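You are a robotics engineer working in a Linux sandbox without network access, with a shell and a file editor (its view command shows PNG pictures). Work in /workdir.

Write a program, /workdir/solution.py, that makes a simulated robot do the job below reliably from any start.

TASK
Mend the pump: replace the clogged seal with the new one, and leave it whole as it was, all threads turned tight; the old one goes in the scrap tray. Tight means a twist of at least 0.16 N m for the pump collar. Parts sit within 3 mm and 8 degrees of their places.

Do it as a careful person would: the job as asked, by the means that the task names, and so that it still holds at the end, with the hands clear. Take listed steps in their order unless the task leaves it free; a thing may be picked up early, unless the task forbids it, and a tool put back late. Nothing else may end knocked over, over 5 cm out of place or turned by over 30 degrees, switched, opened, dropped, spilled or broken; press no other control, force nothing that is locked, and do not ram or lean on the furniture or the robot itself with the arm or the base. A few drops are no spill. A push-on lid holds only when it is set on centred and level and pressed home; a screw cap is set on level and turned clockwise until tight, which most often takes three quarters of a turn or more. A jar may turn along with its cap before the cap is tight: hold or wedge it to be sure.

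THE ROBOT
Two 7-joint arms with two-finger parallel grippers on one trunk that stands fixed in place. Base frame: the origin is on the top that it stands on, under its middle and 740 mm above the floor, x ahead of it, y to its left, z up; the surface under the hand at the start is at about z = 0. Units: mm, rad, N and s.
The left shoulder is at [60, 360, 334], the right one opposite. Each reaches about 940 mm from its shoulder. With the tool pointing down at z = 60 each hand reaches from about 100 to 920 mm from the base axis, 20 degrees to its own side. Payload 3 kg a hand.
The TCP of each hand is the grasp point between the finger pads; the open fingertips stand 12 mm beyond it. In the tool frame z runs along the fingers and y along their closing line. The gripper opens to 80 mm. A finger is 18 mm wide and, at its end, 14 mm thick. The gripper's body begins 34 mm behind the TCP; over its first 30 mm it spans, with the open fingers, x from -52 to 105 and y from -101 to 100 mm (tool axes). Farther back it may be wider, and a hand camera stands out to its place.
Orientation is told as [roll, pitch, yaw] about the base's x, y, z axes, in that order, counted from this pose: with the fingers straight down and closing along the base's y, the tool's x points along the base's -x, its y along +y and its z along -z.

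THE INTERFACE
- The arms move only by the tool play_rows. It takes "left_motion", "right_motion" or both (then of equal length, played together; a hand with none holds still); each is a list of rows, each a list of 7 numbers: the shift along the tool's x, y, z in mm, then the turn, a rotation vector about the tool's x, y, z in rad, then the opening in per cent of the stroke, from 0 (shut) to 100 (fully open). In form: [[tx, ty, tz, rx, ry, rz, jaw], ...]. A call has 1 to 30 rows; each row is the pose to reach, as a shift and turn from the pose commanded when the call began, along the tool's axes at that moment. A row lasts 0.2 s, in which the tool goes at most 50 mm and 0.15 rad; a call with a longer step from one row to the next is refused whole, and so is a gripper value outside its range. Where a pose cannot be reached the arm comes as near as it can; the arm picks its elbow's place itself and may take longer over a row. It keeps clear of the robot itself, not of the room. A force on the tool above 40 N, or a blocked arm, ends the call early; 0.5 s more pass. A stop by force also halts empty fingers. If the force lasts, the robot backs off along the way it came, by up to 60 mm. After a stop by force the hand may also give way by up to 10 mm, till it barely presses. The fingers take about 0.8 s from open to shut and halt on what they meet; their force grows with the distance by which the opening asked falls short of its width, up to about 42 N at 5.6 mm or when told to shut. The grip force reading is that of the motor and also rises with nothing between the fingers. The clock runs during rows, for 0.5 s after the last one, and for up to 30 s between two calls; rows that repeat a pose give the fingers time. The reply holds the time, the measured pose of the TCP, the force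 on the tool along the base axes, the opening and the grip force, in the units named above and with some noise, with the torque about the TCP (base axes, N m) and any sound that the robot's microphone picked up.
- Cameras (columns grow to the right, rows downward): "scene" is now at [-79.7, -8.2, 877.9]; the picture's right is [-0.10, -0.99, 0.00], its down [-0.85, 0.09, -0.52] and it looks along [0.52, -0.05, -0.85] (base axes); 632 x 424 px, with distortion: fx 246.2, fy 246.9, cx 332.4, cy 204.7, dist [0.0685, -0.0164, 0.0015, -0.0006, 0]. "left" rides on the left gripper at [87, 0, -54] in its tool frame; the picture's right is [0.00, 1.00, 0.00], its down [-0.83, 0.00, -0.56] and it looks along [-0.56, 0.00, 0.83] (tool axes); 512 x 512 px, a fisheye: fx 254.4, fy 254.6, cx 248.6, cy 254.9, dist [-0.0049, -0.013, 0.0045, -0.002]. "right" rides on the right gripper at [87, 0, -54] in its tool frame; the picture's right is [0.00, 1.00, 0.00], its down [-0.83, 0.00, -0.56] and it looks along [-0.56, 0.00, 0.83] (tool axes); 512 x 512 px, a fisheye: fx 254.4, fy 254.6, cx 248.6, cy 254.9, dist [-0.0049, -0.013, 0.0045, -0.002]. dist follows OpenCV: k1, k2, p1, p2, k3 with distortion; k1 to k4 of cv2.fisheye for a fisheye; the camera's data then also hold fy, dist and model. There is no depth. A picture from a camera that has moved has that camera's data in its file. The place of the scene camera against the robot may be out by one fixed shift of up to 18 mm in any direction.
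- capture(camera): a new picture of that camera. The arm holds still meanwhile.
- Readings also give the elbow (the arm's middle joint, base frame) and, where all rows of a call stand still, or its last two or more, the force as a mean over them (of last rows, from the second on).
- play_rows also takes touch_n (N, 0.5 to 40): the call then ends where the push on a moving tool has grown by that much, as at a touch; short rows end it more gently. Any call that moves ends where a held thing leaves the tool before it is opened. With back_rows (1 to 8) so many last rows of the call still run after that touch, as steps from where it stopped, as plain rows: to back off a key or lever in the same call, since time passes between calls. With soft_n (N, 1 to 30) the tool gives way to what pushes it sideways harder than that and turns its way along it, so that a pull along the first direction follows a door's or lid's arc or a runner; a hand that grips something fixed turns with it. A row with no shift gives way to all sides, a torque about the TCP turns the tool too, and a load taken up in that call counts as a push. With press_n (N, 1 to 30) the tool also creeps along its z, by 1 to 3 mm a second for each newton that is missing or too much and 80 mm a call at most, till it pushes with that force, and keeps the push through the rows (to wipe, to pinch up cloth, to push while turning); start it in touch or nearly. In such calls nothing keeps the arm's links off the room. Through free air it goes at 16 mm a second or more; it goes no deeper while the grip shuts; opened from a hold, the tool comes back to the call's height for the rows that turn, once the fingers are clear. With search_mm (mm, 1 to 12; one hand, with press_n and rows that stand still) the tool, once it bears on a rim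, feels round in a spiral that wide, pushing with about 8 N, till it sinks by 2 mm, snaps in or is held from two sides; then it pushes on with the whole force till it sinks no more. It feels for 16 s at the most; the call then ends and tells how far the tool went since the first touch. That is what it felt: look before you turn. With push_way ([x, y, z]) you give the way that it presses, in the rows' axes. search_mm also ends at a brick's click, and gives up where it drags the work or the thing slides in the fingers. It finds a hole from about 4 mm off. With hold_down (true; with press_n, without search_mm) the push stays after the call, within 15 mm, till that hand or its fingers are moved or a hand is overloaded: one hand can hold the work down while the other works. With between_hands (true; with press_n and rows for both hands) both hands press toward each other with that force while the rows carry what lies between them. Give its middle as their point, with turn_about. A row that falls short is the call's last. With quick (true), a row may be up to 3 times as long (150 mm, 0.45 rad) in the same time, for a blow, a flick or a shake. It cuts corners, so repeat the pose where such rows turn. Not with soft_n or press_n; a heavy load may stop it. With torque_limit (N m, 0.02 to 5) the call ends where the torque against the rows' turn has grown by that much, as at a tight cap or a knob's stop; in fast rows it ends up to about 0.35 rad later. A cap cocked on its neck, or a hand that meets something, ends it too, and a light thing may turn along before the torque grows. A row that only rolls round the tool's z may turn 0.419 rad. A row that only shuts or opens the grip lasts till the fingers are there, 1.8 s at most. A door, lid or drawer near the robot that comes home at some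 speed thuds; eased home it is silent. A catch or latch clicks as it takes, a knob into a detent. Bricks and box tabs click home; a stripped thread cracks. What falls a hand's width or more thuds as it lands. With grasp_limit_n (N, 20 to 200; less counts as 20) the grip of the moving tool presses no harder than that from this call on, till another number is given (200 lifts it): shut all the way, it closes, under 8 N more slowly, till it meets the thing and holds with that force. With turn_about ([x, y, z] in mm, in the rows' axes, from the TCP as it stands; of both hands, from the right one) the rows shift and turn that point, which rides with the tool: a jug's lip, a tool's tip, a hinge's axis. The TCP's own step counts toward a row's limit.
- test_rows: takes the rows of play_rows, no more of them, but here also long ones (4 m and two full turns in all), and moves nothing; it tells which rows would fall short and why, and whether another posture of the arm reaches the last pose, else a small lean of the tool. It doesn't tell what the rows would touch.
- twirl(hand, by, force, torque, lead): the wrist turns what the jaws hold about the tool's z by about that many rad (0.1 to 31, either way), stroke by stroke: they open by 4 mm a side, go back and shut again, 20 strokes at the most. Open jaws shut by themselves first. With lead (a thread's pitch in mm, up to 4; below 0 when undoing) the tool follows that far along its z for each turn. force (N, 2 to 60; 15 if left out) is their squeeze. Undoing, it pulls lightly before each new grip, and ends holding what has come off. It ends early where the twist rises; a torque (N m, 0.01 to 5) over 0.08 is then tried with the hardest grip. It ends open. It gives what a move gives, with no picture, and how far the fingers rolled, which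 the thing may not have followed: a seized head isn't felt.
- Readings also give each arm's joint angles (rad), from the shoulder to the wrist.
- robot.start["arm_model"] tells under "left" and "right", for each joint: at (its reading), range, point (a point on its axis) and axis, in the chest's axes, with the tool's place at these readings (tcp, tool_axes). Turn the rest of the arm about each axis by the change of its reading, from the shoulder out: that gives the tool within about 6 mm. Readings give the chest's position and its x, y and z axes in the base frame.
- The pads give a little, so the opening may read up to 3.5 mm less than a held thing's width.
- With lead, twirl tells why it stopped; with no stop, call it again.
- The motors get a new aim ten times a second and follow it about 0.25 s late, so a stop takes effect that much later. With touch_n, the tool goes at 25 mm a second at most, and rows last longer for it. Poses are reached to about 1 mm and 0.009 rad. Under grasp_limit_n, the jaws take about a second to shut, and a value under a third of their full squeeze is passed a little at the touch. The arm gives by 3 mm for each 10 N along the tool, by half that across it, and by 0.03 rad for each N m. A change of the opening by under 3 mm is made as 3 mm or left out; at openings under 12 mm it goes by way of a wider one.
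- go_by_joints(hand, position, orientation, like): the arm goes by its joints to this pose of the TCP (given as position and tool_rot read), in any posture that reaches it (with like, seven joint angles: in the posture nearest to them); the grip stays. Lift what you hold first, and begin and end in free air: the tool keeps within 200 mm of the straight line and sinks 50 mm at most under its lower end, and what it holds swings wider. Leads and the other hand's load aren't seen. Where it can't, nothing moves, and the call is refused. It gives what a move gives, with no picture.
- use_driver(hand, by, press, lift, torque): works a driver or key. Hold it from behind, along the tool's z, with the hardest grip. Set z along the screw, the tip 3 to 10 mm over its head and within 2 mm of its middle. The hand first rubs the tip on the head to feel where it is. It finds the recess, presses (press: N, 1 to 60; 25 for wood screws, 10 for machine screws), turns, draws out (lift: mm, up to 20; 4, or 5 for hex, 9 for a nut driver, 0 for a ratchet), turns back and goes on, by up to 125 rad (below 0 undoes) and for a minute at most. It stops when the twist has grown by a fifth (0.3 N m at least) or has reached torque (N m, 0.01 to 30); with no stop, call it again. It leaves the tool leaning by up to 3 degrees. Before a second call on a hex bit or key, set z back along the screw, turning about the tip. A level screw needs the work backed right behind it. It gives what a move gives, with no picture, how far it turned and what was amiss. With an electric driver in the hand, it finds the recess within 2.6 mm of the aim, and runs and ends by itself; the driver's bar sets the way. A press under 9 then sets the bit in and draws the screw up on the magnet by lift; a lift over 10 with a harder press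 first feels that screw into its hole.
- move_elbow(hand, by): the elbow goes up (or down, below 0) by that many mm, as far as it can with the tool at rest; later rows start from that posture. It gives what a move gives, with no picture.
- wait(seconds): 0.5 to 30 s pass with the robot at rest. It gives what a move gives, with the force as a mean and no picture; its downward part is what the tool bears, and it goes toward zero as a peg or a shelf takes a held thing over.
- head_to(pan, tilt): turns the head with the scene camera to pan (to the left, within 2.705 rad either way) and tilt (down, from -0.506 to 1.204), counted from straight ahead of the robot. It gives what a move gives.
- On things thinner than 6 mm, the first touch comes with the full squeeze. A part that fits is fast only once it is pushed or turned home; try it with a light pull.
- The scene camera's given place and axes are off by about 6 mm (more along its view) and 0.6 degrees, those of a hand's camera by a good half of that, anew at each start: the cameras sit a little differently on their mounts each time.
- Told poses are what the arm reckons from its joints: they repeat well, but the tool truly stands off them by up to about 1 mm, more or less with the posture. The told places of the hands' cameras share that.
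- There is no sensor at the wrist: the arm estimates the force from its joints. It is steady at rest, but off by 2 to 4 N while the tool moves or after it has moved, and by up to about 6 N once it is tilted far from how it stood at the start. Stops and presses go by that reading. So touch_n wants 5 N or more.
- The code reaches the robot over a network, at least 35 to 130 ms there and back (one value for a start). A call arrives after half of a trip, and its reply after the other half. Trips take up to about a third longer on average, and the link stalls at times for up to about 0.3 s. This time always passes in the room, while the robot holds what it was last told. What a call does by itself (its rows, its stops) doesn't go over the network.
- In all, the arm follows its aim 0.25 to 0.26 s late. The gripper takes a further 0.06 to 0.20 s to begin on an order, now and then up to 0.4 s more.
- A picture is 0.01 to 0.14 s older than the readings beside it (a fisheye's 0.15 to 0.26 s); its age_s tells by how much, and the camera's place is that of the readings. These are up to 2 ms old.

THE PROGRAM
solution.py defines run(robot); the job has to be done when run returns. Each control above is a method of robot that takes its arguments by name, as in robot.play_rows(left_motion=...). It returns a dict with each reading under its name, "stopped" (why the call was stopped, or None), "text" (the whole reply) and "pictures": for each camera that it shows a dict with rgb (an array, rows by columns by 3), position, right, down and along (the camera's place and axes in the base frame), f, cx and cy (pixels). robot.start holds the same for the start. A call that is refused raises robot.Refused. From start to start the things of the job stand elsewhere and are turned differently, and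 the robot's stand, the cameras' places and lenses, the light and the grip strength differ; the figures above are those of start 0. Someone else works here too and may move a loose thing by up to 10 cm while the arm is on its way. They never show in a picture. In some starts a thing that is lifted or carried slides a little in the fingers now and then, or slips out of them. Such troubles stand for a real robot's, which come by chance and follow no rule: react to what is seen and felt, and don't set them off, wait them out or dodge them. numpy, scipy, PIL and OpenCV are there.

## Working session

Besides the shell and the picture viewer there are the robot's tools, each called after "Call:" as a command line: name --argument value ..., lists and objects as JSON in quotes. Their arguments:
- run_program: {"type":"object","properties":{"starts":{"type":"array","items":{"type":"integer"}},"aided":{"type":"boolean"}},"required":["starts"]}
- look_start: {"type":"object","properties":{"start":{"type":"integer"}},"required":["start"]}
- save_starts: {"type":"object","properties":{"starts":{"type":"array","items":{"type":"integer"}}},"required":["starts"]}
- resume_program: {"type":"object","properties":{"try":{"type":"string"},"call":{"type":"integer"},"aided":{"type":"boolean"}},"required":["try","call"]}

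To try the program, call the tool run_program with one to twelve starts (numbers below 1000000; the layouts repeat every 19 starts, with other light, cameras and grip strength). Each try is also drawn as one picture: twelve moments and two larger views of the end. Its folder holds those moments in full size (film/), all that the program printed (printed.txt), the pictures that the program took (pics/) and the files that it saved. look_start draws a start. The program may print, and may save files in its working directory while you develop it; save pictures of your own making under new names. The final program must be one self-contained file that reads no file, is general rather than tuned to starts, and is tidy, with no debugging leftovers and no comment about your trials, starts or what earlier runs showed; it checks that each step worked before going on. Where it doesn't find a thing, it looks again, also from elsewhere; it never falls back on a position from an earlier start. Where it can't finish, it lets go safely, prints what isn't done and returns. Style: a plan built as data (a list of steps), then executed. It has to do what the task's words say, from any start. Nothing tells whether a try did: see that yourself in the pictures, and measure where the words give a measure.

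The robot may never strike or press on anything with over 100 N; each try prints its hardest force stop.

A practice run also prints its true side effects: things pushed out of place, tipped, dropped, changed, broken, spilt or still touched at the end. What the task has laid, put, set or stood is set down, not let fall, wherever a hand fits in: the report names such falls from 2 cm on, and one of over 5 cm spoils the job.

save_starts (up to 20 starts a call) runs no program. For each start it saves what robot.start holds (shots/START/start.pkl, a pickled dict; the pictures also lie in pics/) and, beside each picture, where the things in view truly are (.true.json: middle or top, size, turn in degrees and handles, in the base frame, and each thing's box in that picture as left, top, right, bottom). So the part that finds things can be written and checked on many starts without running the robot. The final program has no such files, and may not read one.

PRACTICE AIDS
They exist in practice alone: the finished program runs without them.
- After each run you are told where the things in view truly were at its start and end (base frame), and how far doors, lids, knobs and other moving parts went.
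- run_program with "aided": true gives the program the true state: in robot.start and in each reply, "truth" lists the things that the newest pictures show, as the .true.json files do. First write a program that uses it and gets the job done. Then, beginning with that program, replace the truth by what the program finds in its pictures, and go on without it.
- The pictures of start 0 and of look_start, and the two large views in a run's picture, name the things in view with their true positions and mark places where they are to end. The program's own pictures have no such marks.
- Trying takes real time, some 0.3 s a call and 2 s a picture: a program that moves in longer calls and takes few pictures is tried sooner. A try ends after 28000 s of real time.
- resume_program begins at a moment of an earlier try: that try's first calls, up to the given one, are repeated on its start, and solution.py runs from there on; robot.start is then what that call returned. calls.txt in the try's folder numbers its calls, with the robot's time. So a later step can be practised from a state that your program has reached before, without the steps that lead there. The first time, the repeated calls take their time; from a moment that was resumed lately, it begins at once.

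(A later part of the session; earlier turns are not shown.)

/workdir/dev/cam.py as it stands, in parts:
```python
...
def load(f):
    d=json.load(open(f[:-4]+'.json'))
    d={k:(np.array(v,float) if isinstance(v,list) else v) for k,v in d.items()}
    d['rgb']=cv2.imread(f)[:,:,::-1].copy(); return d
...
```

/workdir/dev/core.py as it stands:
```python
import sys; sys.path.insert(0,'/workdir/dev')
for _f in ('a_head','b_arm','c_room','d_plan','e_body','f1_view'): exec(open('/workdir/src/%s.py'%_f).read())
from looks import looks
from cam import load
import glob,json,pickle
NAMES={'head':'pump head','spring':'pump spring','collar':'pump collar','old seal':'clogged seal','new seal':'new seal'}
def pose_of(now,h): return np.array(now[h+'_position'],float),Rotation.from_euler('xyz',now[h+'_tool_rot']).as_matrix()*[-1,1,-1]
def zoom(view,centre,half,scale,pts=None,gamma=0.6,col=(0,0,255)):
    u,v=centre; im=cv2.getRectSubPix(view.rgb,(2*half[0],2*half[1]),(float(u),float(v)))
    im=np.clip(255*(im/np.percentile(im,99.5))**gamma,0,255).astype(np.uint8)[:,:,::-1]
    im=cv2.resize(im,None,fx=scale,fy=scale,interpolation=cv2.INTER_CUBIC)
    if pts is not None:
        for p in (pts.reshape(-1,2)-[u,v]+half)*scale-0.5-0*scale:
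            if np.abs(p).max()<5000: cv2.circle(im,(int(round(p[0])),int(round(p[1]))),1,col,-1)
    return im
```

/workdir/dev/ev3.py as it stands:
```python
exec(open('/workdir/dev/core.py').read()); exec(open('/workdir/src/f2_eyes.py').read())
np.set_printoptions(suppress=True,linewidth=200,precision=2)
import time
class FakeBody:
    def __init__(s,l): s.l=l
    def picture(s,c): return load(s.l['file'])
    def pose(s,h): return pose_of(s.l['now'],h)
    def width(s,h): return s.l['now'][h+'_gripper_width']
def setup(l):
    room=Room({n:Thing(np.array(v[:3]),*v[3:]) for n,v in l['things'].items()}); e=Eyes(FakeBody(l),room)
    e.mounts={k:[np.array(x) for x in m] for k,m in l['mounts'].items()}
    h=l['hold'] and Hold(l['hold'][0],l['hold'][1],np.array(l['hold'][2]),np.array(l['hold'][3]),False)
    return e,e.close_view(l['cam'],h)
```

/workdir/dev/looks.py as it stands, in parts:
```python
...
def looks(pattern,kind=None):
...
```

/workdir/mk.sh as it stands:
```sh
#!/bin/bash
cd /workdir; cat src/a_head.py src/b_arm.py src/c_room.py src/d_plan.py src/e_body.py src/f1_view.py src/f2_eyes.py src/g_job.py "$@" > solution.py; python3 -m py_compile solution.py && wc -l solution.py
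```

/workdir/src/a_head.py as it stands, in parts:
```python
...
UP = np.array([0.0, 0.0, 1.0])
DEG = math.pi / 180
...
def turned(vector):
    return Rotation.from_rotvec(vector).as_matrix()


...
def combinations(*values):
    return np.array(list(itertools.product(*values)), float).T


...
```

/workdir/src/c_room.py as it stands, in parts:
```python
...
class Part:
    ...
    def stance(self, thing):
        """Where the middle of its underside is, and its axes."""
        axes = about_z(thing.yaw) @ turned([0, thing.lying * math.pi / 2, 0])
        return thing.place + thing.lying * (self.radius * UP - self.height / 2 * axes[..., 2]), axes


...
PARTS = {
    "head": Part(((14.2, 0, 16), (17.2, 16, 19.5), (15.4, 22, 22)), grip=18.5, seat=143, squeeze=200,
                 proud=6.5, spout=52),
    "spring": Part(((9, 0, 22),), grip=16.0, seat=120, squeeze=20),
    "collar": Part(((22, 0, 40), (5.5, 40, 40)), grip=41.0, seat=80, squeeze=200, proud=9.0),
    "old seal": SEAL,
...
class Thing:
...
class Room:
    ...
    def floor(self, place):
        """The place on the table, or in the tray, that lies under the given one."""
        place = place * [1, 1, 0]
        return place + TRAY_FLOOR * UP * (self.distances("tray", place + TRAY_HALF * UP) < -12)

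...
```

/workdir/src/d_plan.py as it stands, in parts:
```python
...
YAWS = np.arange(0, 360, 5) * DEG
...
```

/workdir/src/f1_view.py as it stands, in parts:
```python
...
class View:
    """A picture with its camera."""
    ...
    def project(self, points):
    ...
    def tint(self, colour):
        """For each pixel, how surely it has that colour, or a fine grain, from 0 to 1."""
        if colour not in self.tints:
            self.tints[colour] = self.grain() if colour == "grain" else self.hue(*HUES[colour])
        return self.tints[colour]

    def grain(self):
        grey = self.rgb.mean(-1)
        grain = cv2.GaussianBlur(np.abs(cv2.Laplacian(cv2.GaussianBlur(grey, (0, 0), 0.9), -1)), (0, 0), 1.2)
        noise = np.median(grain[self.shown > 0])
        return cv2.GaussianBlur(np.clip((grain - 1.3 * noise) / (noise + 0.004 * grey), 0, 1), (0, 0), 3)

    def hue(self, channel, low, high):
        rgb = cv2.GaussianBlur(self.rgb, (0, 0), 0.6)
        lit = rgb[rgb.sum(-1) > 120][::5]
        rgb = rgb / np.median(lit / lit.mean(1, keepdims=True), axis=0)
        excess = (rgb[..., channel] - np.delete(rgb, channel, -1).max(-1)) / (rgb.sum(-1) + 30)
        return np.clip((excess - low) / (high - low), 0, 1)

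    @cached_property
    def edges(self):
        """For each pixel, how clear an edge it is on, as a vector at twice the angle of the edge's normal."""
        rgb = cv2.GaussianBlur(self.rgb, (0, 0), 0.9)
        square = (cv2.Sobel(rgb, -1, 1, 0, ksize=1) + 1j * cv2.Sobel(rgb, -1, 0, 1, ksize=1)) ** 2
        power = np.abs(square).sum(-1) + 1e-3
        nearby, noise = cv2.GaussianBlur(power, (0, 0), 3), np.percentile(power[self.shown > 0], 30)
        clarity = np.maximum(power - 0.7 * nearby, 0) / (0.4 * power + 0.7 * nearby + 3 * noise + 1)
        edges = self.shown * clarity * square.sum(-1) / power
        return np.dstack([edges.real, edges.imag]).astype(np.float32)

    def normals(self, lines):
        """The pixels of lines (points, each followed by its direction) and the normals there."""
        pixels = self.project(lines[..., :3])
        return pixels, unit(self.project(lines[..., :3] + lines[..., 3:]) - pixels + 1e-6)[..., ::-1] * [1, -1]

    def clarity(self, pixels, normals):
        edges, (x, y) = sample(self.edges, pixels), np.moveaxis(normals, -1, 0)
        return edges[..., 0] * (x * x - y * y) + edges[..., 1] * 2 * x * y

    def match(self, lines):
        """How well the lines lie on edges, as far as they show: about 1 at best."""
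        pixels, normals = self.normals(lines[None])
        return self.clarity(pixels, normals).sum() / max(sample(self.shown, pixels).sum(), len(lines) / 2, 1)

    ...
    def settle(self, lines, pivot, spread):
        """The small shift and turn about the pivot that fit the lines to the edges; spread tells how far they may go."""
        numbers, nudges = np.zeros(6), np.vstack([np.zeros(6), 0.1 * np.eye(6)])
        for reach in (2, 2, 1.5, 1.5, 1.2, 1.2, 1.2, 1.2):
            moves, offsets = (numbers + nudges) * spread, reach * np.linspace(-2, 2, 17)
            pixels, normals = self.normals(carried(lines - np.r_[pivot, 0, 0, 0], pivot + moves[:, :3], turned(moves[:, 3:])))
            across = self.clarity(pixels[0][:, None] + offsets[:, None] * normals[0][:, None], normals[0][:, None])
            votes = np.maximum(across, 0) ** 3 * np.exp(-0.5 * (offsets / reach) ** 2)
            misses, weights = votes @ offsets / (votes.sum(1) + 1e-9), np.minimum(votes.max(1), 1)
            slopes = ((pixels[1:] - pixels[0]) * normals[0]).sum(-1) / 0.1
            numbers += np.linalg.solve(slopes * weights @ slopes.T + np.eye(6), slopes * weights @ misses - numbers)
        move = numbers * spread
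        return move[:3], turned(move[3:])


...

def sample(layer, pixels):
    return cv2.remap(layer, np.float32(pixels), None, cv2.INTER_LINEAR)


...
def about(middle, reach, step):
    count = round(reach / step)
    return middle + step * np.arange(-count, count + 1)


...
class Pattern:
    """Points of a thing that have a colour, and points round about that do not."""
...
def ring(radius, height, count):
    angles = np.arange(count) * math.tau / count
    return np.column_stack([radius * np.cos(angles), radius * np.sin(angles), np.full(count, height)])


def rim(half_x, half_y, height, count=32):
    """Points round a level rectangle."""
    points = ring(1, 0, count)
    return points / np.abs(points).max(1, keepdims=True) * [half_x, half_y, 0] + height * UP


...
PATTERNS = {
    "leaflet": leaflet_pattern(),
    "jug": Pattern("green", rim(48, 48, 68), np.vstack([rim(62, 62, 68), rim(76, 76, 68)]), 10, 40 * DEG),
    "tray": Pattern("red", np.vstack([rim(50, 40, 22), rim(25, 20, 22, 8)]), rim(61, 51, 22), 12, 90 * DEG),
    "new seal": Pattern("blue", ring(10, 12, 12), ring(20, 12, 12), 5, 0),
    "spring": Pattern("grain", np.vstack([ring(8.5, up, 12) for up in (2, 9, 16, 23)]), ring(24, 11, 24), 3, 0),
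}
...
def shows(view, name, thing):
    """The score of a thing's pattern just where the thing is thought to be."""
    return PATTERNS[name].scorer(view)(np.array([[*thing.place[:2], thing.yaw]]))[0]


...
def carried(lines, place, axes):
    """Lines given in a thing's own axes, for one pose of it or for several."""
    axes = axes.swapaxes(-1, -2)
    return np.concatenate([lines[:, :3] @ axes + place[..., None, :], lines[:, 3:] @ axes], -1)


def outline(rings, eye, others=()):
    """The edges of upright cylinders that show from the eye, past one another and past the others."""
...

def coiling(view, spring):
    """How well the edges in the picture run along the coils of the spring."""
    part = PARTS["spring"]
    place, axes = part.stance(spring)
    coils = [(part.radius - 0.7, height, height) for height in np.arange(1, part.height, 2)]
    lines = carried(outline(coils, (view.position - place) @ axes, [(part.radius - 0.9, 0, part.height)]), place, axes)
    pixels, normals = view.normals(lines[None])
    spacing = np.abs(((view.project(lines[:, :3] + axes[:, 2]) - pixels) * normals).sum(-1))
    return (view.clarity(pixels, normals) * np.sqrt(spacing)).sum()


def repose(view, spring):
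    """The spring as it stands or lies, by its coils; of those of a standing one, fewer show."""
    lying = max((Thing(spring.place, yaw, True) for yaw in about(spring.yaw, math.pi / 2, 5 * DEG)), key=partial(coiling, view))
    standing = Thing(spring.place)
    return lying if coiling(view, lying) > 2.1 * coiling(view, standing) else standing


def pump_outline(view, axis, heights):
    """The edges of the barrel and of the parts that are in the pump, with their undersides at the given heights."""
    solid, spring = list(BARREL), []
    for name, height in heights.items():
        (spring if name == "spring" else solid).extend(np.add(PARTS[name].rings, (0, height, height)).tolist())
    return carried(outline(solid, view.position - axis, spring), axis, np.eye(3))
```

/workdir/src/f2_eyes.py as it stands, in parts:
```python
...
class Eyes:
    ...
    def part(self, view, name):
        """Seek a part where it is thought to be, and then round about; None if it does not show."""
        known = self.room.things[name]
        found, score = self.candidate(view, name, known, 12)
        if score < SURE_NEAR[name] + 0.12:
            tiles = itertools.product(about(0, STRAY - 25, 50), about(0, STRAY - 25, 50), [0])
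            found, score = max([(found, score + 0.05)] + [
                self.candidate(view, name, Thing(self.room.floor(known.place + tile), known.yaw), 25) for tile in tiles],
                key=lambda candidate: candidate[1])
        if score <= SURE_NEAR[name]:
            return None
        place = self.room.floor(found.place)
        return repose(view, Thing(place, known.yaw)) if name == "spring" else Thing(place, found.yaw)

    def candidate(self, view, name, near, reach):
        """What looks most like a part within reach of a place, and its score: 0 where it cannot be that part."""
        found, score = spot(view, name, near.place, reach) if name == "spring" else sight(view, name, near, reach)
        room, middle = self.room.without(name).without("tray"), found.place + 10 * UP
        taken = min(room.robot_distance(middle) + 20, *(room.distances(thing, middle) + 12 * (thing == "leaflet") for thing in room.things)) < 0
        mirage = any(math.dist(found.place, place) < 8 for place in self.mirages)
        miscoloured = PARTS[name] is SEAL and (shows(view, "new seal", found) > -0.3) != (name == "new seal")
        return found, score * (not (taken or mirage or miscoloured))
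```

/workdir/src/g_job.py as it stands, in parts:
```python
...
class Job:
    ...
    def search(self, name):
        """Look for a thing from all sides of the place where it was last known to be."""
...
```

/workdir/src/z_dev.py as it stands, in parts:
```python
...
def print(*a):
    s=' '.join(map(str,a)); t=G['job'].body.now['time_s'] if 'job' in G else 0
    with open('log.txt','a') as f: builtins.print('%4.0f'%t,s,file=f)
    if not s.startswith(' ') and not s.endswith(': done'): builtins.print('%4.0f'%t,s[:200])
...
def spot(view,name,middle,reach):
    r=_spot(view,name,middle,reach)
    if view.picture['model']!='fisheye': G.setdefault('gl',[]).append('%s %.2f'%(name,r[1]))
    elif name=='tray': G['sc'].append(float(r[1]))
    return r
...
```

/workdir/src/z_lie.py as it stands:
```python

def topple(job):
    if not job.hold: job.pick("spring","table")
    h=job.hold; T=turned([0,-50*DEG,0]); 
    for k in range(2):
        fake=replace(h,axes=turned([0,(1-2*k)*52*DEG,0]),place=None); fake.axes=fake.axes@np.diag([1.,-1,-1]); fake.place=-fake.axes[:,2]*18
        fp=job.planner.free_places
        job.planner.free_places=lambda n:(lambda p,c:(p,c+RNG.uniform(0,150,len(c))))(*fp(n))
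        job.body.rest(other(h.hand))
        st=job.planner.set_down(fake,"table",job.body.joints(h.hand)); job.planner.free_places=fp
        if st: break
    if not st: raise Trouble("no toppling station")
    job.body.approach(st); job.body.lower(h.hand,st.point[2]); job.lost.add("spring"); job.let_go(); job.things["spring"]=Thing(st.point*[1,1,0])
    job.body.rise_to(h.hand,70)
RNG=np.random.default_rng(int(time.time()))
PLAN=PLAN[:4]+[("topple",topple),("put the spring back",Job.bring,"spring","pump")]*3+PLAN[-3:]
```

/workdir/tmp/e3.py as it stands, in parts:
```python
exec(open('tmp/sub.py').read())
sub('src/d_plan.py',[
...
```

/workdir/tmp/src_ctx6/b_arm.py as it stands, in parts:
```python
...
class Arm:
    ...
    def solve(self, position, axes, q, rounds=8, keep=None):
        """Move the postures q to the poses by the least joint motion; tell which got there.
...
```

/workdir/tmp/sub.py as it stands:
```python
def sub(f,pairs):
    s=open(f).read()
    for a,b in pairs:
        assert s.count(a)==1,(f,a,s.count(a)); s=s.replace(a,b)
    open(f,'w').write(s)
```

View /workdir/tmp/m2.png

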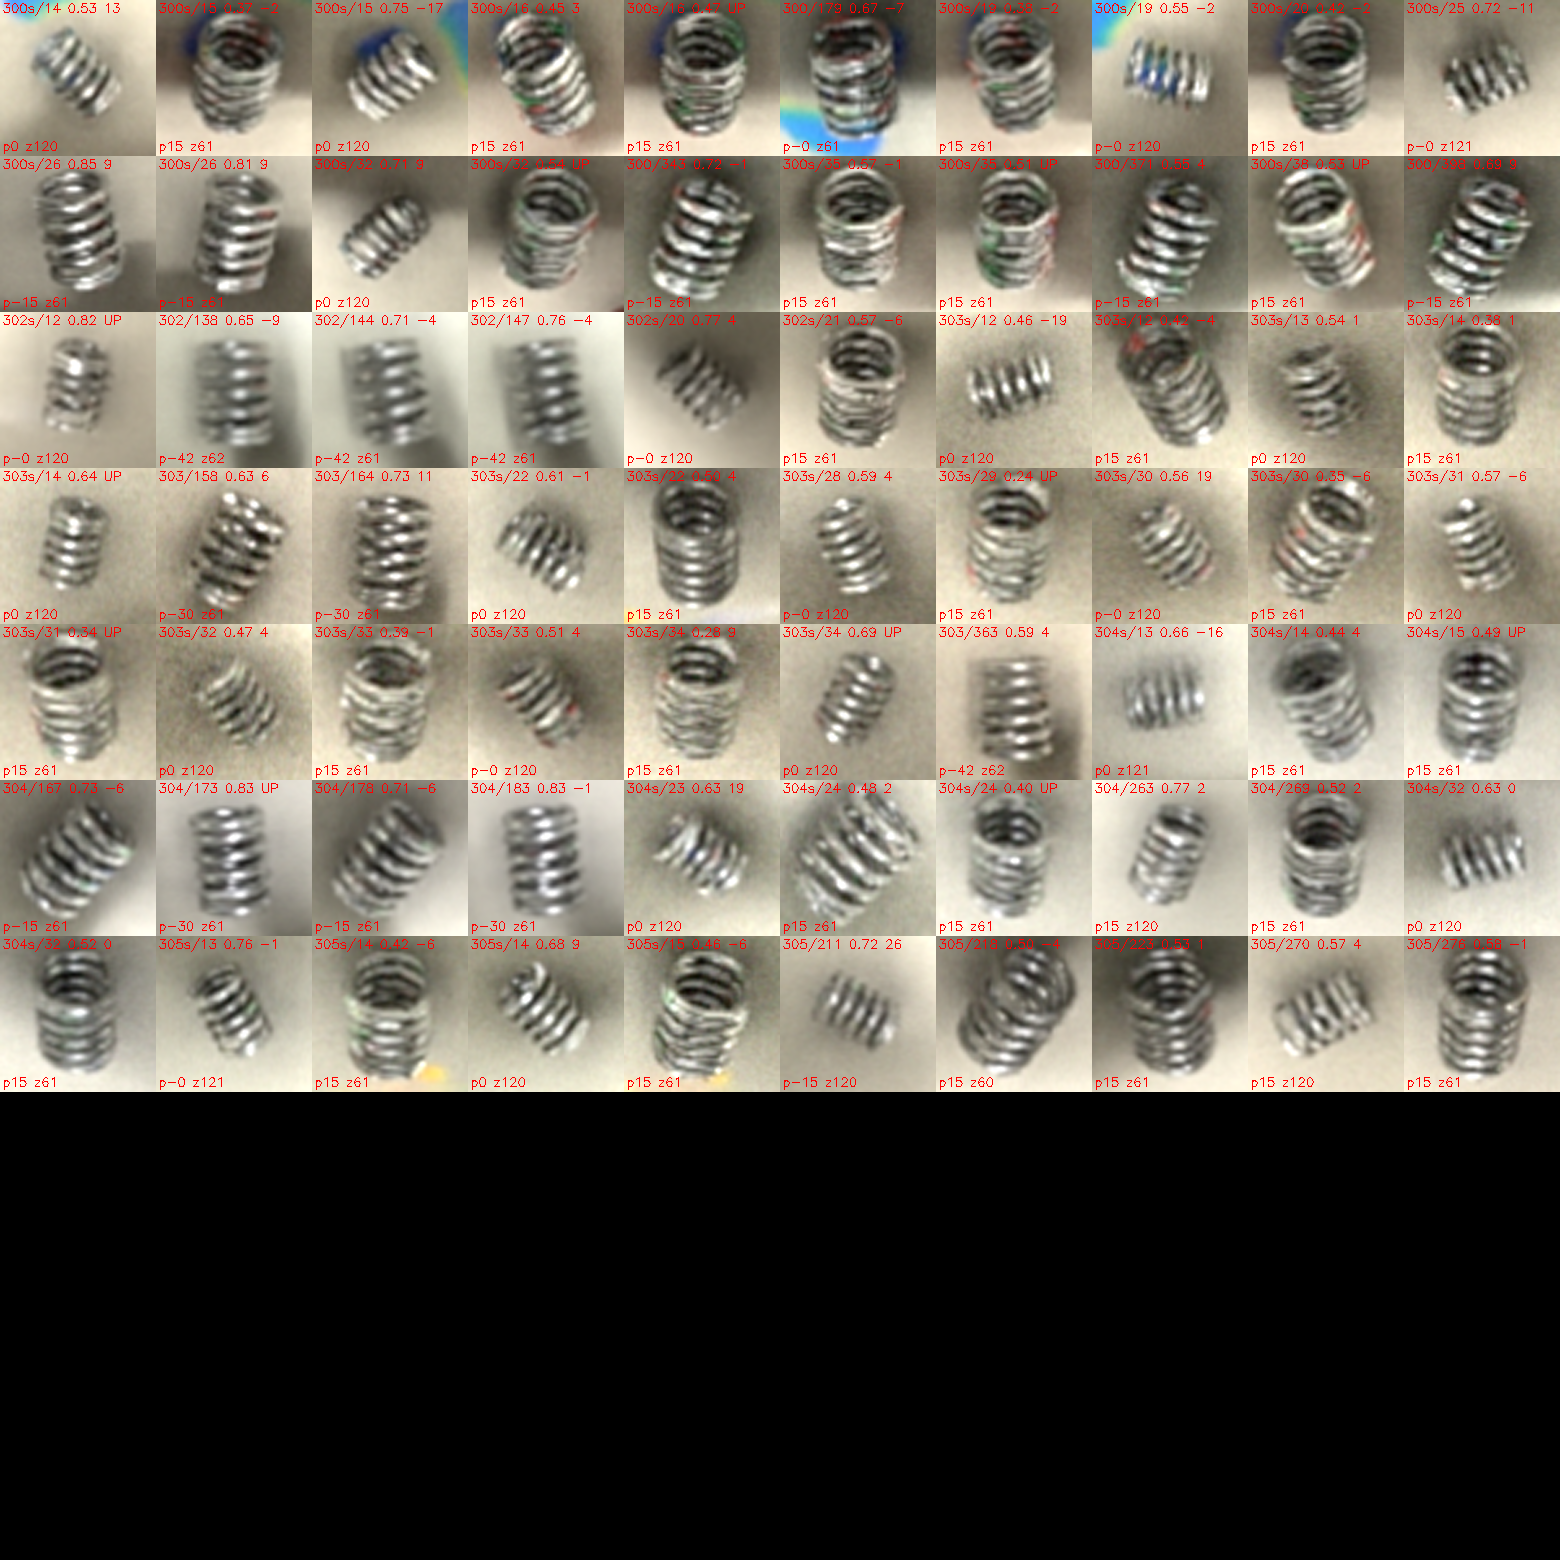

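```bash
cd /workdir; export OMP_NUM_THREADS=1; cat > tmp/c9.py <<'E'
exec(open('dev/ev3.py').read())
data=[]
for l in looks('02[5-9]*')+looks('03*'):
    t=l['T'].get('pump spring')
    if l['cam']=='scene' or not t or t['centre'][2]>20 or (l['hold'] and l['hold'][0]=='spring'): continue
    p,R=pose_of(l['now'],l['cam'])
    d=np.linalg.norm((p-t['centre'])[:2])
    if d>130: continue
    e,v=setup(l); c=np.array(t['centre'])*[1,1,0]
    if sample(v.shown,v.project((c+ring(14,10,12))[None])).mean()<0.95: continue
    f,s=spot(v,'spring',c,12)
    data.append((l['file'],t,d,p,v.picture,v.position,v.axes,v.shown.astype(np.uint8),f.place,s))
pickle.dump(data,open('tmp/springs.pkl','wb')); print(len(data),sum(bool(d[1]['tilt']) for d in data))
E
python3 tmp/c9.py; cat > tmp/c15.py <<'E'
exec(open('dev/ev3.py').read())
data=pickle.load(open('tmp/springs.pkl','rb'))
part=PARTS['spring']
def tensor(v,sg=1.8):
    g=cv2.GaussianBlur(v.rgb.mean(-1),(0,0),0.7); g=g-cv2.GaussianBlur(g,(0,0),2.5)
    sq=(cv2.Sobel(g,-1,1,0,ksize=1)+1j*cv2.Sobel(g,-1,0,1,ksize=1))**2
    P=np.abs(sq); noise=np.percentile(P[v.shown>0],50)
    B=lambda a:cv2.GaussianBlur(a.astype(np.float32),(0,0),sg)
    return (np.dstack([B(sq.real),B(sq.imag)])/(B(P)+4*noise+1)[...,None]*v.shown[...,None]).astype(np.float32)
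def views():
    for row in data:
        file,t,d,p,pic,pos,ax,shown,place,s=row
        v=View(pic); v.position,v.axes,v.shown=pos,ax,np.float32(shown)
        yield v,row
def orient(view,th):
    u,axes=part.stance(th)
    lines=carried(outline([(8.3,h,h) for h in np.arange(1,22,2.)],(view.position-u)@axes,[(8.1,0,22)]),u,axes)
    px,n=view.normals(lines[None]); w=np.abs(((view.project(lines[:,:3]+axes[:,2])-px)*n).sum(-1))[0]
    a=view.clarity(px,n)[0]
    return [a@w/w.sum(),a@w**.5,a@w**.5/(w**.5).sum(),a.mean()]
def helix(view,th,wide=60):
    u,axes=part.stance(th); eye=(view.position-u)@axes
    ang,h=combinations(math.atan2(eye[1],eye[0])+np.linspace(-wide,wide,11)*DEG,np.arange(0.5,22,0.8))
    pts=u+np.column_stack([8.3*np.cos(ang),8.3*np.sin(ang),h])@axes.T
    return np.abs(sample(view.band,view.project(pts+SH[:,None]))@np.exp(1j*(h*math.tau/4.4-ang))).max()/len(h)
SH=combinations(about(0,2,1),about(0,2,1),[0]).T
T=turned([0,math.pi/2,0])
PATTERNS['ly']=Pattern('grain',np.vstack([ring(8,up,12) for up in (-10,-3.5,3.5,10)])@T.T+9*UP,rim(27,23,9,24),3,0)
PATTERNS['ball']=Pattern('grain',np.vstack([ring(5,2,6),ring(9.5,7,12),ring(9.5,13,12),ring(5,18,6)]),ring(26,10,24),3,0)
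if __name__=='__main__':
  R=[]
  for v,(file,t,d,p,pic,pos,ax,shown,place,s) in views():
    g=v.rgb.mean(-1); g=cv2.GaussianBlur(g,(0,0),0.6)-cv2.GaussianBlur(g,(0,0),2.5); v.band=g/np.sqrt(cv2.GaussianBlur(g*g,(0,0),3)+1)*v.shown
    c=np.array(t['centre'])*[1,1,0]; v.__dict__['edges']=tensor(v)
    b,sb=spot(v,'ball',c,12)
    up=np.array(orient(v,Thing(place))+[helix(v,Thing(place))]); ly=np.array([orient(v,Thing(b.place,y,True))+[helix(v,Thing(b.place,y,True))] for y in YAWS[:36]])
    R.append(dict(file=file,ly=bool(t['tilt']),d=d,z=p[2],up=up,lys=ly,yaw=t['yaw'],s=s,sb=sb,e=(place-c)[:2],eb=(b.place-c)[:2]))
  pickle.dump(R,open('tmp/R.pkl','wb'))
E
python3 tmp/c15.py; cat > tmp/c16.py <<'E'
import pickle,numpy as np
np.set_printoptions(suppress=True,precision=2,linewidth=200)
R=pickle.load(open('tmp/R.pkl','rb')); L=[r for r in R if r['ly']]; U=[r for r in R if not r['ly']]; Un=[r for r in U if r['d']<30]
for nm,S in (('L',L),('U',U),('Un',Un)):
    print(nm,len(S),'s',np.percentile([r['s'] for r in S],[0,5,25,50]),'sb',np.percentile([r['sb'] for r in S],[0,5,25,50]),'e',np.percentile([np.linalg.norm(r['e']) for r in S],[50,95,100]),'eb',np.percentile([np.linalg.norm(r['eb']) for r in S],[50,95,100]))
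for k in range(5):
  for nm,f in (('ratio',lambda r:r['up'][k]/r['lys'][:,k].max()),('diff',lambda r:r['up'][k]-r['lys'][:,k].max())):
    print(k,nm,np.sort([f(r) for r in L])[-6:],np.sort([f(r) for r in Un])[:6],np.sort([f(r) for r in U])[:6])
  e=[(r['lys'][:,k].argmax()*5-r['yaw'])%180-90 for r in L]; print('   yaw',np.percentile(e,[0,5,25,50,75,95,100]))
E
python3 tmp/c16.py
```

```text
216 89
L 89 s [0.24 0.37 0.51 0.57] sb [0.53 0.61 0.69 0.78] e [1.91 3.77 4.71] eb [1.5  3.35 4.99]
U 127 s [0.43 0.56 0.67 0.74] sb [0.56 0.68 0.79 0.85] e [0.94 3.28 6.74] eb [4.05 5.96 9.16]
Un 82 s [0.56 0.65 0.72 0.75] sb [0.75 0.77 0.83 0.86] e [0.87 1.81 2.25] eb [4.38 5.95 6.64]
0 ratio [0.54 0.55 0.56 0.58 0.6  0.8 ] [0.92 0.95 0.99 1.13 1.13 1.17] [0.61 0.71 0.78 0.86 0.9  0.92]
0 diff [-0.21 -0.18 -0.17 -0.17 -0.17 -0.07] [-0.04 -0.02 -0.    0.05  0.06  0.07] [-0.19 -0.12 -0.07 -0.07 -0.05 -0.04]
   yaw [-7. -5. -1.  4.  4.  9. 14.]
1 ratio [0.59 0.59 0.65 0.66 0.68 0.71] [0.78 0.88 0.91 0.92 1.04 1.06] [0.68 0.68 0.72 0.78 0.8  0.83]
1 diff [-25.73 -25.56 -24.67 -23.41 -22.54 -19.93] [-10.14  -9.68  -6.24  -5.38   1.87   3.74] [-22.69 -18.7  -15.81 -13.86 -10.14  -9.68]
   yaw [-14.  -6.  -1.   3.   5.   9.  16.]
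2 ratio [0.52 0.53 0.53 0.55 0.56 0.81] [0.94 0.98 1.   1.11 1.13 1.16] [0.65 0.73 0.85 0.89 0.94 0.97]
2 diff [-0.22 -0.21 -0.19 -0.19 -0.18 -0.06] [-0.03 -0.01 -0.    0.05  0.05  0.06] [-0.17 -0.11 -0.05 -0.04 -0.03 -0.02]
   yaw [-6.  -4.6 -1.   4.   4.   9.  10. ]
3 ratio [0.54 0.56 0.57 0.58 0.61 0.76] [0.98 1.01 1.01 1.07 1.1  1.12] [0.73 0.77 0.93 0.94 0.98 0.98]
3 diff [-0.19 -0.18 -0.18 -0.14 -0.12 -0.07] [-0.01  0.    0.01  0.03  0.03  0.05] [-0.13 -0.1  -0.04 -0.02 -0.01 -0.01]
   yaw [-14.  -6.  -1.   4.   5.   9.  14.]
4 ratio [0.84 0.89 0.95 1.06 1.15 1.39] [0.3  0.33 0.4  0.44 0.5  0.55] [0.3  0.33 0.33 0.4  0.44 0.5 ]
4 diff [-0.03 -0.02 -0.01  0.01  0.02  0.06] [-0.15 -0.11 -0.11 -0.09 -0.09 -0.08] [-0.15 -0.11 -0.11 -0.09 -0.09 -0.08]
   yaw [-6. -4. -1. -1.  2.  5. 14.]
```

```bash
cd /workdir; export OMP_NUM_THREADS=1; cat > tmp/e4.py <<'E'
exec(open('tmp/sub.py').read())
s=open('src/f1_view.py').read()
a=s.index('def coiling('); b=s.index('def pump_outline(')
s=s[:a]+'''def coiling(view, spring):
    """How well the stripes in the picture run along the coils of the spring."""
    part = PARTS["spring"]
    place, axes = part.stance(spring)
    coils = [(part.radius - 0.7, height, height) for height in np.arange(1, part.height, 2)]
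    lines = outline(coils, (view.position - place) @ axes, [(part.radius - 0.9, 0, part.height)])
    return along(view.stripes, *view.normals(carried(lines, place, axes)[None])).mean()


def repose(view, spring):
    """How a spring that has been spotted stands or lies."""
    standing = spot(view, "standing spring", spring.place, 9)[0]
    lying = max((Thing(spring.place, yaw, True) for yaw in about(spring.yaw, math.pi / 2, 5 * DEG)), key=partial(coiling, view))
    return standing if coiling(view, standing) > 0.8 * coiling(view, lying) else lying


'''+s[b:]
open('src/f1_view.py','w').write(s)
sub('src/f1_view.py',[
('''        rgb = cv2.GaussianBlur(self.rgb, (0, 0), 0.9)
        square = (cv2.Sobel(rgb, -1, 1, 0, ksize=1) + 1j * cv2.Sobel(rgb, -1, 0, 1, ksize=1)) ** 2
''','''        square = slopes(blurred(self.rgb, 0.9)) ** 2
'''),
('''    def normals(self, lines):''','''    @cached_property
    def stripes(self):
        """For each pixel, how clearly fine stripes run there, as a vector like those of the edges."""
        grey = blurred(self.rgb.mean(-1), 0.7)
        square = slopes(grey - blurred(grey, 2.5)) ** 2
        sums = blurred(np.dstack([square.real, square.imag, np.abs(square)]), 1.8)
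        noise = np.median(np.abs(square)[self.shown > 0])
        return (sums[..., :2] / (sums[..., 2:] + 4 * noise + 1) * self.shown[..., None]).astype(np.float32)

    def normals(self, lines):'''),
('''    def clarity(self, pixels, normals):
        edges, (x, y) = sample(self.edges, pixels), np.moveaxis(normals, -1, 0)
        return edges[..., 0] * (x * x - y * y) + edges[..., 1] * 2 * x * y

''',''),
('''def sample(layer, pixels):
    return cv2.remap(layer, np.float32(pixels), None, cv2.INTER_LINEAR)
''','''def blurred(layer, width):
    return cv2.GaussianBlur(layer, (0, 0), width)


def slopes(layer):
    return cv2.Sobel(layer, -1, 1, 0, ksize=1) + 1j * cv2.Sobel(layer, -1, 0, 1, ksize=1)


def sample(layer, pixels):
    return cv2.remap(layer, np.float32(pixels), None, cv2.INTER_LINEAR)


def along(layer, pixels, normals):
    """How clearly the edges or stripes of a layer run along lines with these normals: from -1 to 1."""
    vectors, (x, y) = sample(layer, pixels), np.moveaxis(normals, -1, 0)
    return vectors[..., 0] * (x * x - y * y) + vectors[..., 1] * 2 * x * y
'''),
('''    "spring": Pattern("grain", np.vstack([ring(8.5''','''    "spring": Pattern("grain", np.vstack([ring(5, 2, 6), ring(9.5, 7, 12), ring(9.5, 13, 12), ring(5, 18, 6)]), ring(26, 10, 24), 3, 0),
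    "standing spring": Pattern("grain", np.vstack([ring(8.5'''),
('''        grain = cv2.GaussianBlur(np.abs(cv2.Laplacian(cv2.GaussianBlur(grey, (0, 0), 0.9), -1)), (0, 0), 1.2)''','''        grain = blurred(np.abs(cv2.Laplacian(blurred(grey, 0.9), -1)), 1.2)'''),
('''cv2.GaussianBlur(np.clip((grain - 1.3 * noise) / (noise + 0.004 * grey), 0, 1), (0, 0), 3)''','''blurred(np.clip((grain - 1.3 * noise) / (noise + 0.004 * grey), 0, 1), 3)'''),
('cv2.GaussianBlur(self.rgb, (0, 0), 0.6)','blurred(self.rgb, 0.6)'),
('cv2.GaussianBlur(power, (0, 0), 3)','blurred(power, 3)'),
('''            slopes = ((pixels[1:] - pixels[0]) * normals[0]).sum(-1) / 0.1
            numbers += np.linalg.solve(slopes * weights @ slopes.T + np.eye(6), slopes * weights @ misses - numbers)''','''            rates = ((pixels[1:] - pixels[0]) * normals[0]).sum(-1) / 0.1
            numbers += np.linalg.solve(rates * weights @ rates.T + np.eye(6), rates * weights @ misses - numbers)'''),
])
s=open('src/f1_view.py').read().replace('self.clarity(','along(self.edges, '); open('src/f1_view.py','w').write(s)
sub('src/f2_eyes.py',[('''        place = self.room.floor(found.place)
        return repose(view, Thing(place, known.yaw)) if name == "spring" else Thing(place, found.yaw)
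''','''        if name == "spring":
            found = repose(view, Thing(found.place, known.yaw))
        return replace(found, place=self.room.floor(found.place))
''')])
E
python3 tmp/e4.py; ./mk.sh src/z_dev.py src/z_lie.py; cat > tmp/c17.py <<'E'
exec(open('dev/ev3.py').read())
k=int(sys.argv[1]); LL=[l for l in looks('02[6-9]*') if l['cam']!='scene' and l['cam'] in l['mounts'] and 'plunger' in l['things']]
n=0
for l in LL[k::7]:
    p,R=pose_of(l['now'],l['cam'])
    if p[2]>140: continue
    e,v=setup(l); t=l['T'].get('pump spring'); e.room.things['spring']=Thing(p*[1,1,0])
    res=[]
    for nm in ('spring','standing spring'):
        P0=PATTERNS['spring']; PATTERNS['spring']=PATTERNS[nm]
        C=[e.candidate(v,'spring',Thing(e.room.floor(p+tile)),25) for tile in itertools.product(about(0,100,50),about(0,100,50),[0])]
        PATTERNS['spring']=P0
        C=[c for c in C if not t or np.linalg.norm((c[0].place-t['centre'])[:2])>22]
        c=max(C,key=lambda c:c[1]); res.append('%.2f %s'%(c[1],c[0].place[:2].round()))
    print(*res,l['file'][-30:],p.round(),flush=True)
E
(python3 tmp/c17.py 0 > tmp/o1.txt 2>&1 & python3 tmp/c17.py 3 > tmp/o2.txt 2>&1; wait); cat tmp/o1.txt tmp/o2.txt | wc -l; cat tmp/o1.txt tmp/o2.txt | sort -nr | head -30
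```

```text
1851 solution.py
111
0.69 [182.  28.] 0.38 [183.  29.] 029_start300/pics/160_left.png [253. -93.  61.]
0.65 [ 301. -199.] 0.60 [ 299. -200.] 029_start305/pics/135_left.png [ 315. -315.  121.]
0.62 [179. 225.] 0.38 [181. 222.] 28_start225/pics/303_right.png [255. 270.  61.]
0.62 [ 307. -155.] 0.40 [ 307. -157.] 26_start116/pics/308_right.png [ 416. -308.  120.]
0.61 [ 305. -199.] 0.54 [ 306. -201.] 29_start305/pics/211_right.png [ 375. -345.  120.]
0.58 [ 307. -107.] 0.25 [ 307. -109.] 28_start233/pics/386_right.png [ 382. -217.   61.]
0.57 [ 296. -145.] 0.24 [ 295. -147.] 29_start300/pics/343_right.png [ 175. -116.   61.]
0.56 [ 307. -107.] 0.25 [ 307. -109.] 28_start233/pics/168_right.png [ 374. -195.   61.]
0.55 [243. -22.] 0.16 [ 296. -146.] 26_start205/pics/123_right.png [195. -60.  61.]
0.52 [295. -21.] 0.11 [298.  53.] 28_start223/pics/110_right.png [224. -15.  61.]
0.52 [207. -88.] 0.39 [206. -90.] 028_start228/pics/191_left.png [ 149. -218.   70.]
0.51 [174.  21.] 0.31 [177.  19.] 029_start300/pics/384_left.png [ 177. -117.   61.]
0.51 [ 267. -152.] 0.24 [ 270. -154.] 029_start304/pics/145_left.png [ 310. -215.   61.]
0.51 [ 185. -275.] 0.40 [ 187. -275.] 29_start302/pics/144_right.png [ 250. -337.   61.]
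0.49 [250. -55.] 0.41 [248. -58.] 27_start215/pics/257_right.png [ 155. -122.   69.]
0.49 [ 263. -157.] 0.08 [ 267. -165.] 26_start207/pics/238_right.png [ 405. -270.   86.]
0.49 [ 255. -150.] 0.46 [ 257. -149.] 29_start304/pics/173_right.png [ 312. -217.   61.]
0.49 [ 247. -134.] 0.16 [ 342. -157.] 29_start302/pics/310_right.png [226. -30.  64.]
0.49 [ 197. -162.] 0.13 [ 199. -161.] 026_start210/pics/184_left.png [ 204. -275.   69.]
0.48 [324. 234.] 0.13 [319. 236.] 26_start204/pics/091_right.png [225. 225.  64.]
0.48 [134.  30.] 0.12 [217. 204.] 26_start209/pics/241_right.png [240.  75.  86.]
0.47 [180.  28.] 0.36 [181.  28.] 029_start300/pics/192_left.png [256. -92.  61.]
0.45 [ 304. -101.] 0.44 [ 305. -101.] 28_start233/pics/360_right.png [ 375. -196.  120.]
0.44 [ 255. -142.] 0.33 [ 258. -137.] 26_start209/pics/093_right.png [ 330. -135.   64.]
0.43 [ 244. -122.] 0.16 [ 245. -121.] 26_start116/pics/521_right.png [241. -13.  61.]
0.42 [303. -77.] 0.10 [112. -93.] 28_start225/pics/094_right.png [240. -14.  63.]
0.42 [166.  67.] 0.23 [168.  65.] 28_start225/pics/328_right.png [240. -15.  64.]
0.42 [126.  18.] 0.23 [128.  15.] 26_start209/pics/214_right.png [139. -52.  65.]
0.41 [172.  70.] 0.27 [176.  72.] 28_start227/pics/303_right.png [194.   2.  61.]
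0.41 [ 186. -274.] 0.29 [ 182. -277.] 29_start302/pics/283_right.png [ 256. -334.   61.]
```

```bash
cd /workdir; export OMP_NUM_THREADS=1; cat > tmp/c18.py <<'E'
exec(open('dev/ev3.py').read())
import re
A={l['file'][-28:]:l for l in looks('02[6-9]*')}
rows=sorted(open('tmp/o1.txt').readlines()+open('tmp/o2.txt').readlines())[::-1][:30]; out=[]
for r in rows:
    x,y=map(float,re.findall(r'\[\s*(-?[\d.]+)\s+(-?[\d.]+)',r)[0]); l=A[re.search(r'\S+png',r).group()[-28:]]
    e,v=setup(l); c=np.array([x,y,0]); f=repose(v,Thing(c))
    im=zoom(v,v.project(c+10*UP),(40,40),2.5,gamma=0.8); cv2.putText(im,'%s c%.2f st%.2f'%(r[:4],coiling(v,f),shows(v,'standing spring',f)),(2,14),0,0.5,(0,0,255)); out.append(im)
cv2.imwrite('tmp/m2.png',np.vstack([np.hstack(out[i:i+6]) for i in range(0,30,6)]))
data=pickle.load(open('tmp/springs.pkl','rb')); res=[]
for file,t,d,p,pic,pos,ax,shown,place,s in data:
    v=View(pic); v.position,v.axes,v.shown=pos,ax,np.float32(shown); c=np.array(t['centre'])*[1,1,0]
    b,sb=spot(v,'spring',c,12); f=repose(v,b); res.append((bool(t['tilt']),f.lying,d,sb,coiling(v,f),np.linalg.norm(f.place-c)))
res=np.array(res); np.save('tmp/res.npy',res); print('wrong',res[res[:,0]!=res[:,1]])
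for nm,m in (('L',res[:,0]==1),('Un',(res[:,0]==0)&(res[:,2]<30)),('Uf',(res[:,0]==0)&(res[:,2]>=30))): print(nm,np.percentile(res[m,4],[0,5,25,50]),np.percentile(res[m,3]+res[m,4],[0,5,25,50]),np.percentile(res[m,5],[50,95,100]))
E
python3 tmp/c18.py
```

```text
wrong [[ 0.    1.   57.32  0.77  0.43  4.2 ]
 [ 0.    1.   51.    0.79  0.48  4.05]]
L [0.26 0.3  0.35 0.4 ] [0.85 0.96 1.07 1.16] [1.5  3.35 4.99]
Un [0.33 0.39 0.44 0.48] [1.14 1.2  1.28 1.34] [0.86 1.83 2.25]
Uf [0.27 0.3  0.4  0.48] [0.85 0.96 1.14 1.27] [1.26 5.31 6.68]
```

View /workdir/tmp/m2.png

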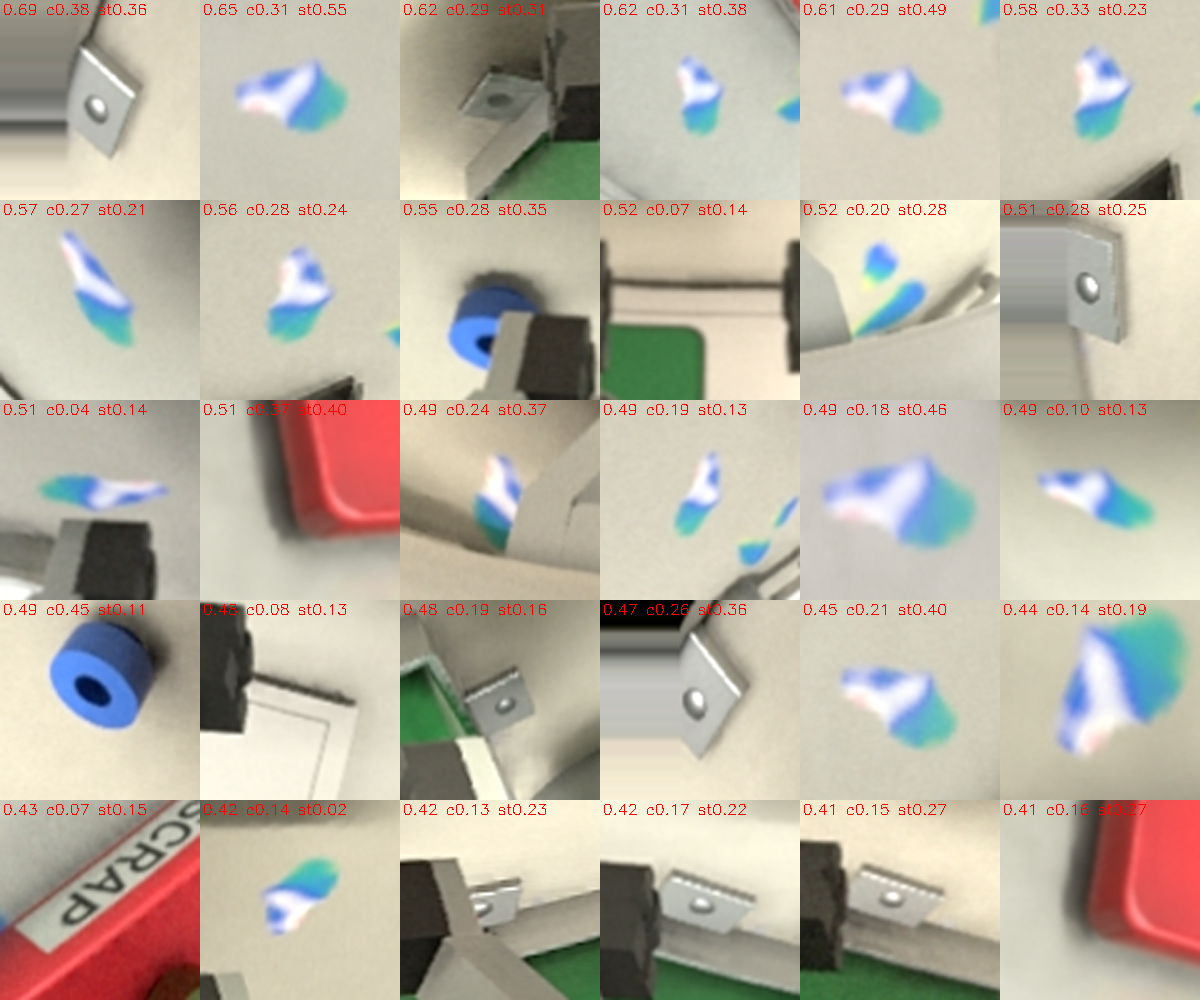

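```bash
cd /workdir; export OMP_NUM_THREADS=1; cat > tmp/e5.py <<'E'
exec(open('tmp/sub.py').read())
sub('src/f1_view.py',[
('''        return blurred(np.clip((grain - 1.3 * noise) / (noise + 0.004 * grey), 0, 1), 3)''',
'''        colour = np.minimum(2 * blurred(self.tint("red") + self.tint("blue"), 2), 1)
        return blurred(np.clip((grain - 1.3 * noise) / (noise + 0.004 * grey), 0, 1) * (1 - colour), 3)'''),
('''or a fine grain,''','''or a fine grey grain,''')])
sub('src/f2_eyes.py',[('found.place + 10 * UP','found.place + 5 * UP')])
E
python3 tmp/e5.py; (python3 tmp/c17.py 0 > tmp/o1.txt 2>&1 & python3 tmp/c17.py 3 > tmp/o2.txt 2>&1; wait); cat tmp/o1.txt tmp/o2.txt | sort -nr | head -12; sed -i 's/np.percentile(res\[m,4\],\[0,5,25,50\]),/np.percentile(res[m,3],[0,5,25,50]),np.percentile(res[m,4],[0,5,25,50]),/' tmp/c18.py; python3 tmp/c18.py
```

```text
0.60 [248. -57.] 0.40 [248. -59.] 029_start304/pics/322_left.png [ 330. -180.  120.]
0.55 [209. -56.] 0.23 [210. -55.] 28_start228/pics/239_right.png [239.  76.  86.]
0.54 [ 272. -254.] 0.33 [ 270. -253.] 27_start215/pics/257_right.png [ 155. -122.   69.]
0.53 [331. -94.] 0.46 [332. -93.] 26_start209/pics/309_right.png [225. -31.  61.]
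0.52 [295. -21.] 0.11 [298.  53.] 28_start223/pics/110_right.png [224. -15.  61.]
0.50 [187. 241.] 0.27 [185. 240.] 26_start204/pics/091_right.png [225. 225.  64.]
0.46 [ 323. -312.] 0.19 [ 328. -311.] 27_start212/pics/178_right.png [ 450. -240.   85.]
0.42 [ 279. -144.] 0.28 [ 277. -141.] 26_start204/pics/288_right.png [226. -46.  61.]
0.39 [216. -45.] 0.33 [214. -41.] 026_start206/pics/199_left.png [107. -29.  67.]
0.38 [340. -84.] 0.00 [  90. -165.] 26_start201/pics/187_right.png [214.  -1.  65.]
0.36 [262.  16.] 0.16 [267.  14.] 28_start225/pics/235_right.png [269. -89.  86.]
0.33 [ 250. -181.] 0.14 [ 250. -179.] 28_start232/pics/211_right.png [225. -60.  86.]
wrong [[ 0.    1.   57.32  0.77  0.43  4.2 ]
 [ 0.    1.   51.    0.79  0.48  4.05]]
L [0.49 0.6  0.68 0.77] [0.26 0.3  0.35 0.4 ] [0.79 0.95 1.07 1.15] [1.51 3.22 4.99]
Un [0.73 0.77 0.83 0.86] [0.33 0.39 0.43 0.48] [1.14 1.2  1.28 1.35] [0.84 1.78 2.25]
Uf [0.56 0.6  0.71 0.79] [0.27 0.3  0.4  0.48] [0.85 0.97 1.14 1.26] [1.18 5.25 6.69]
```

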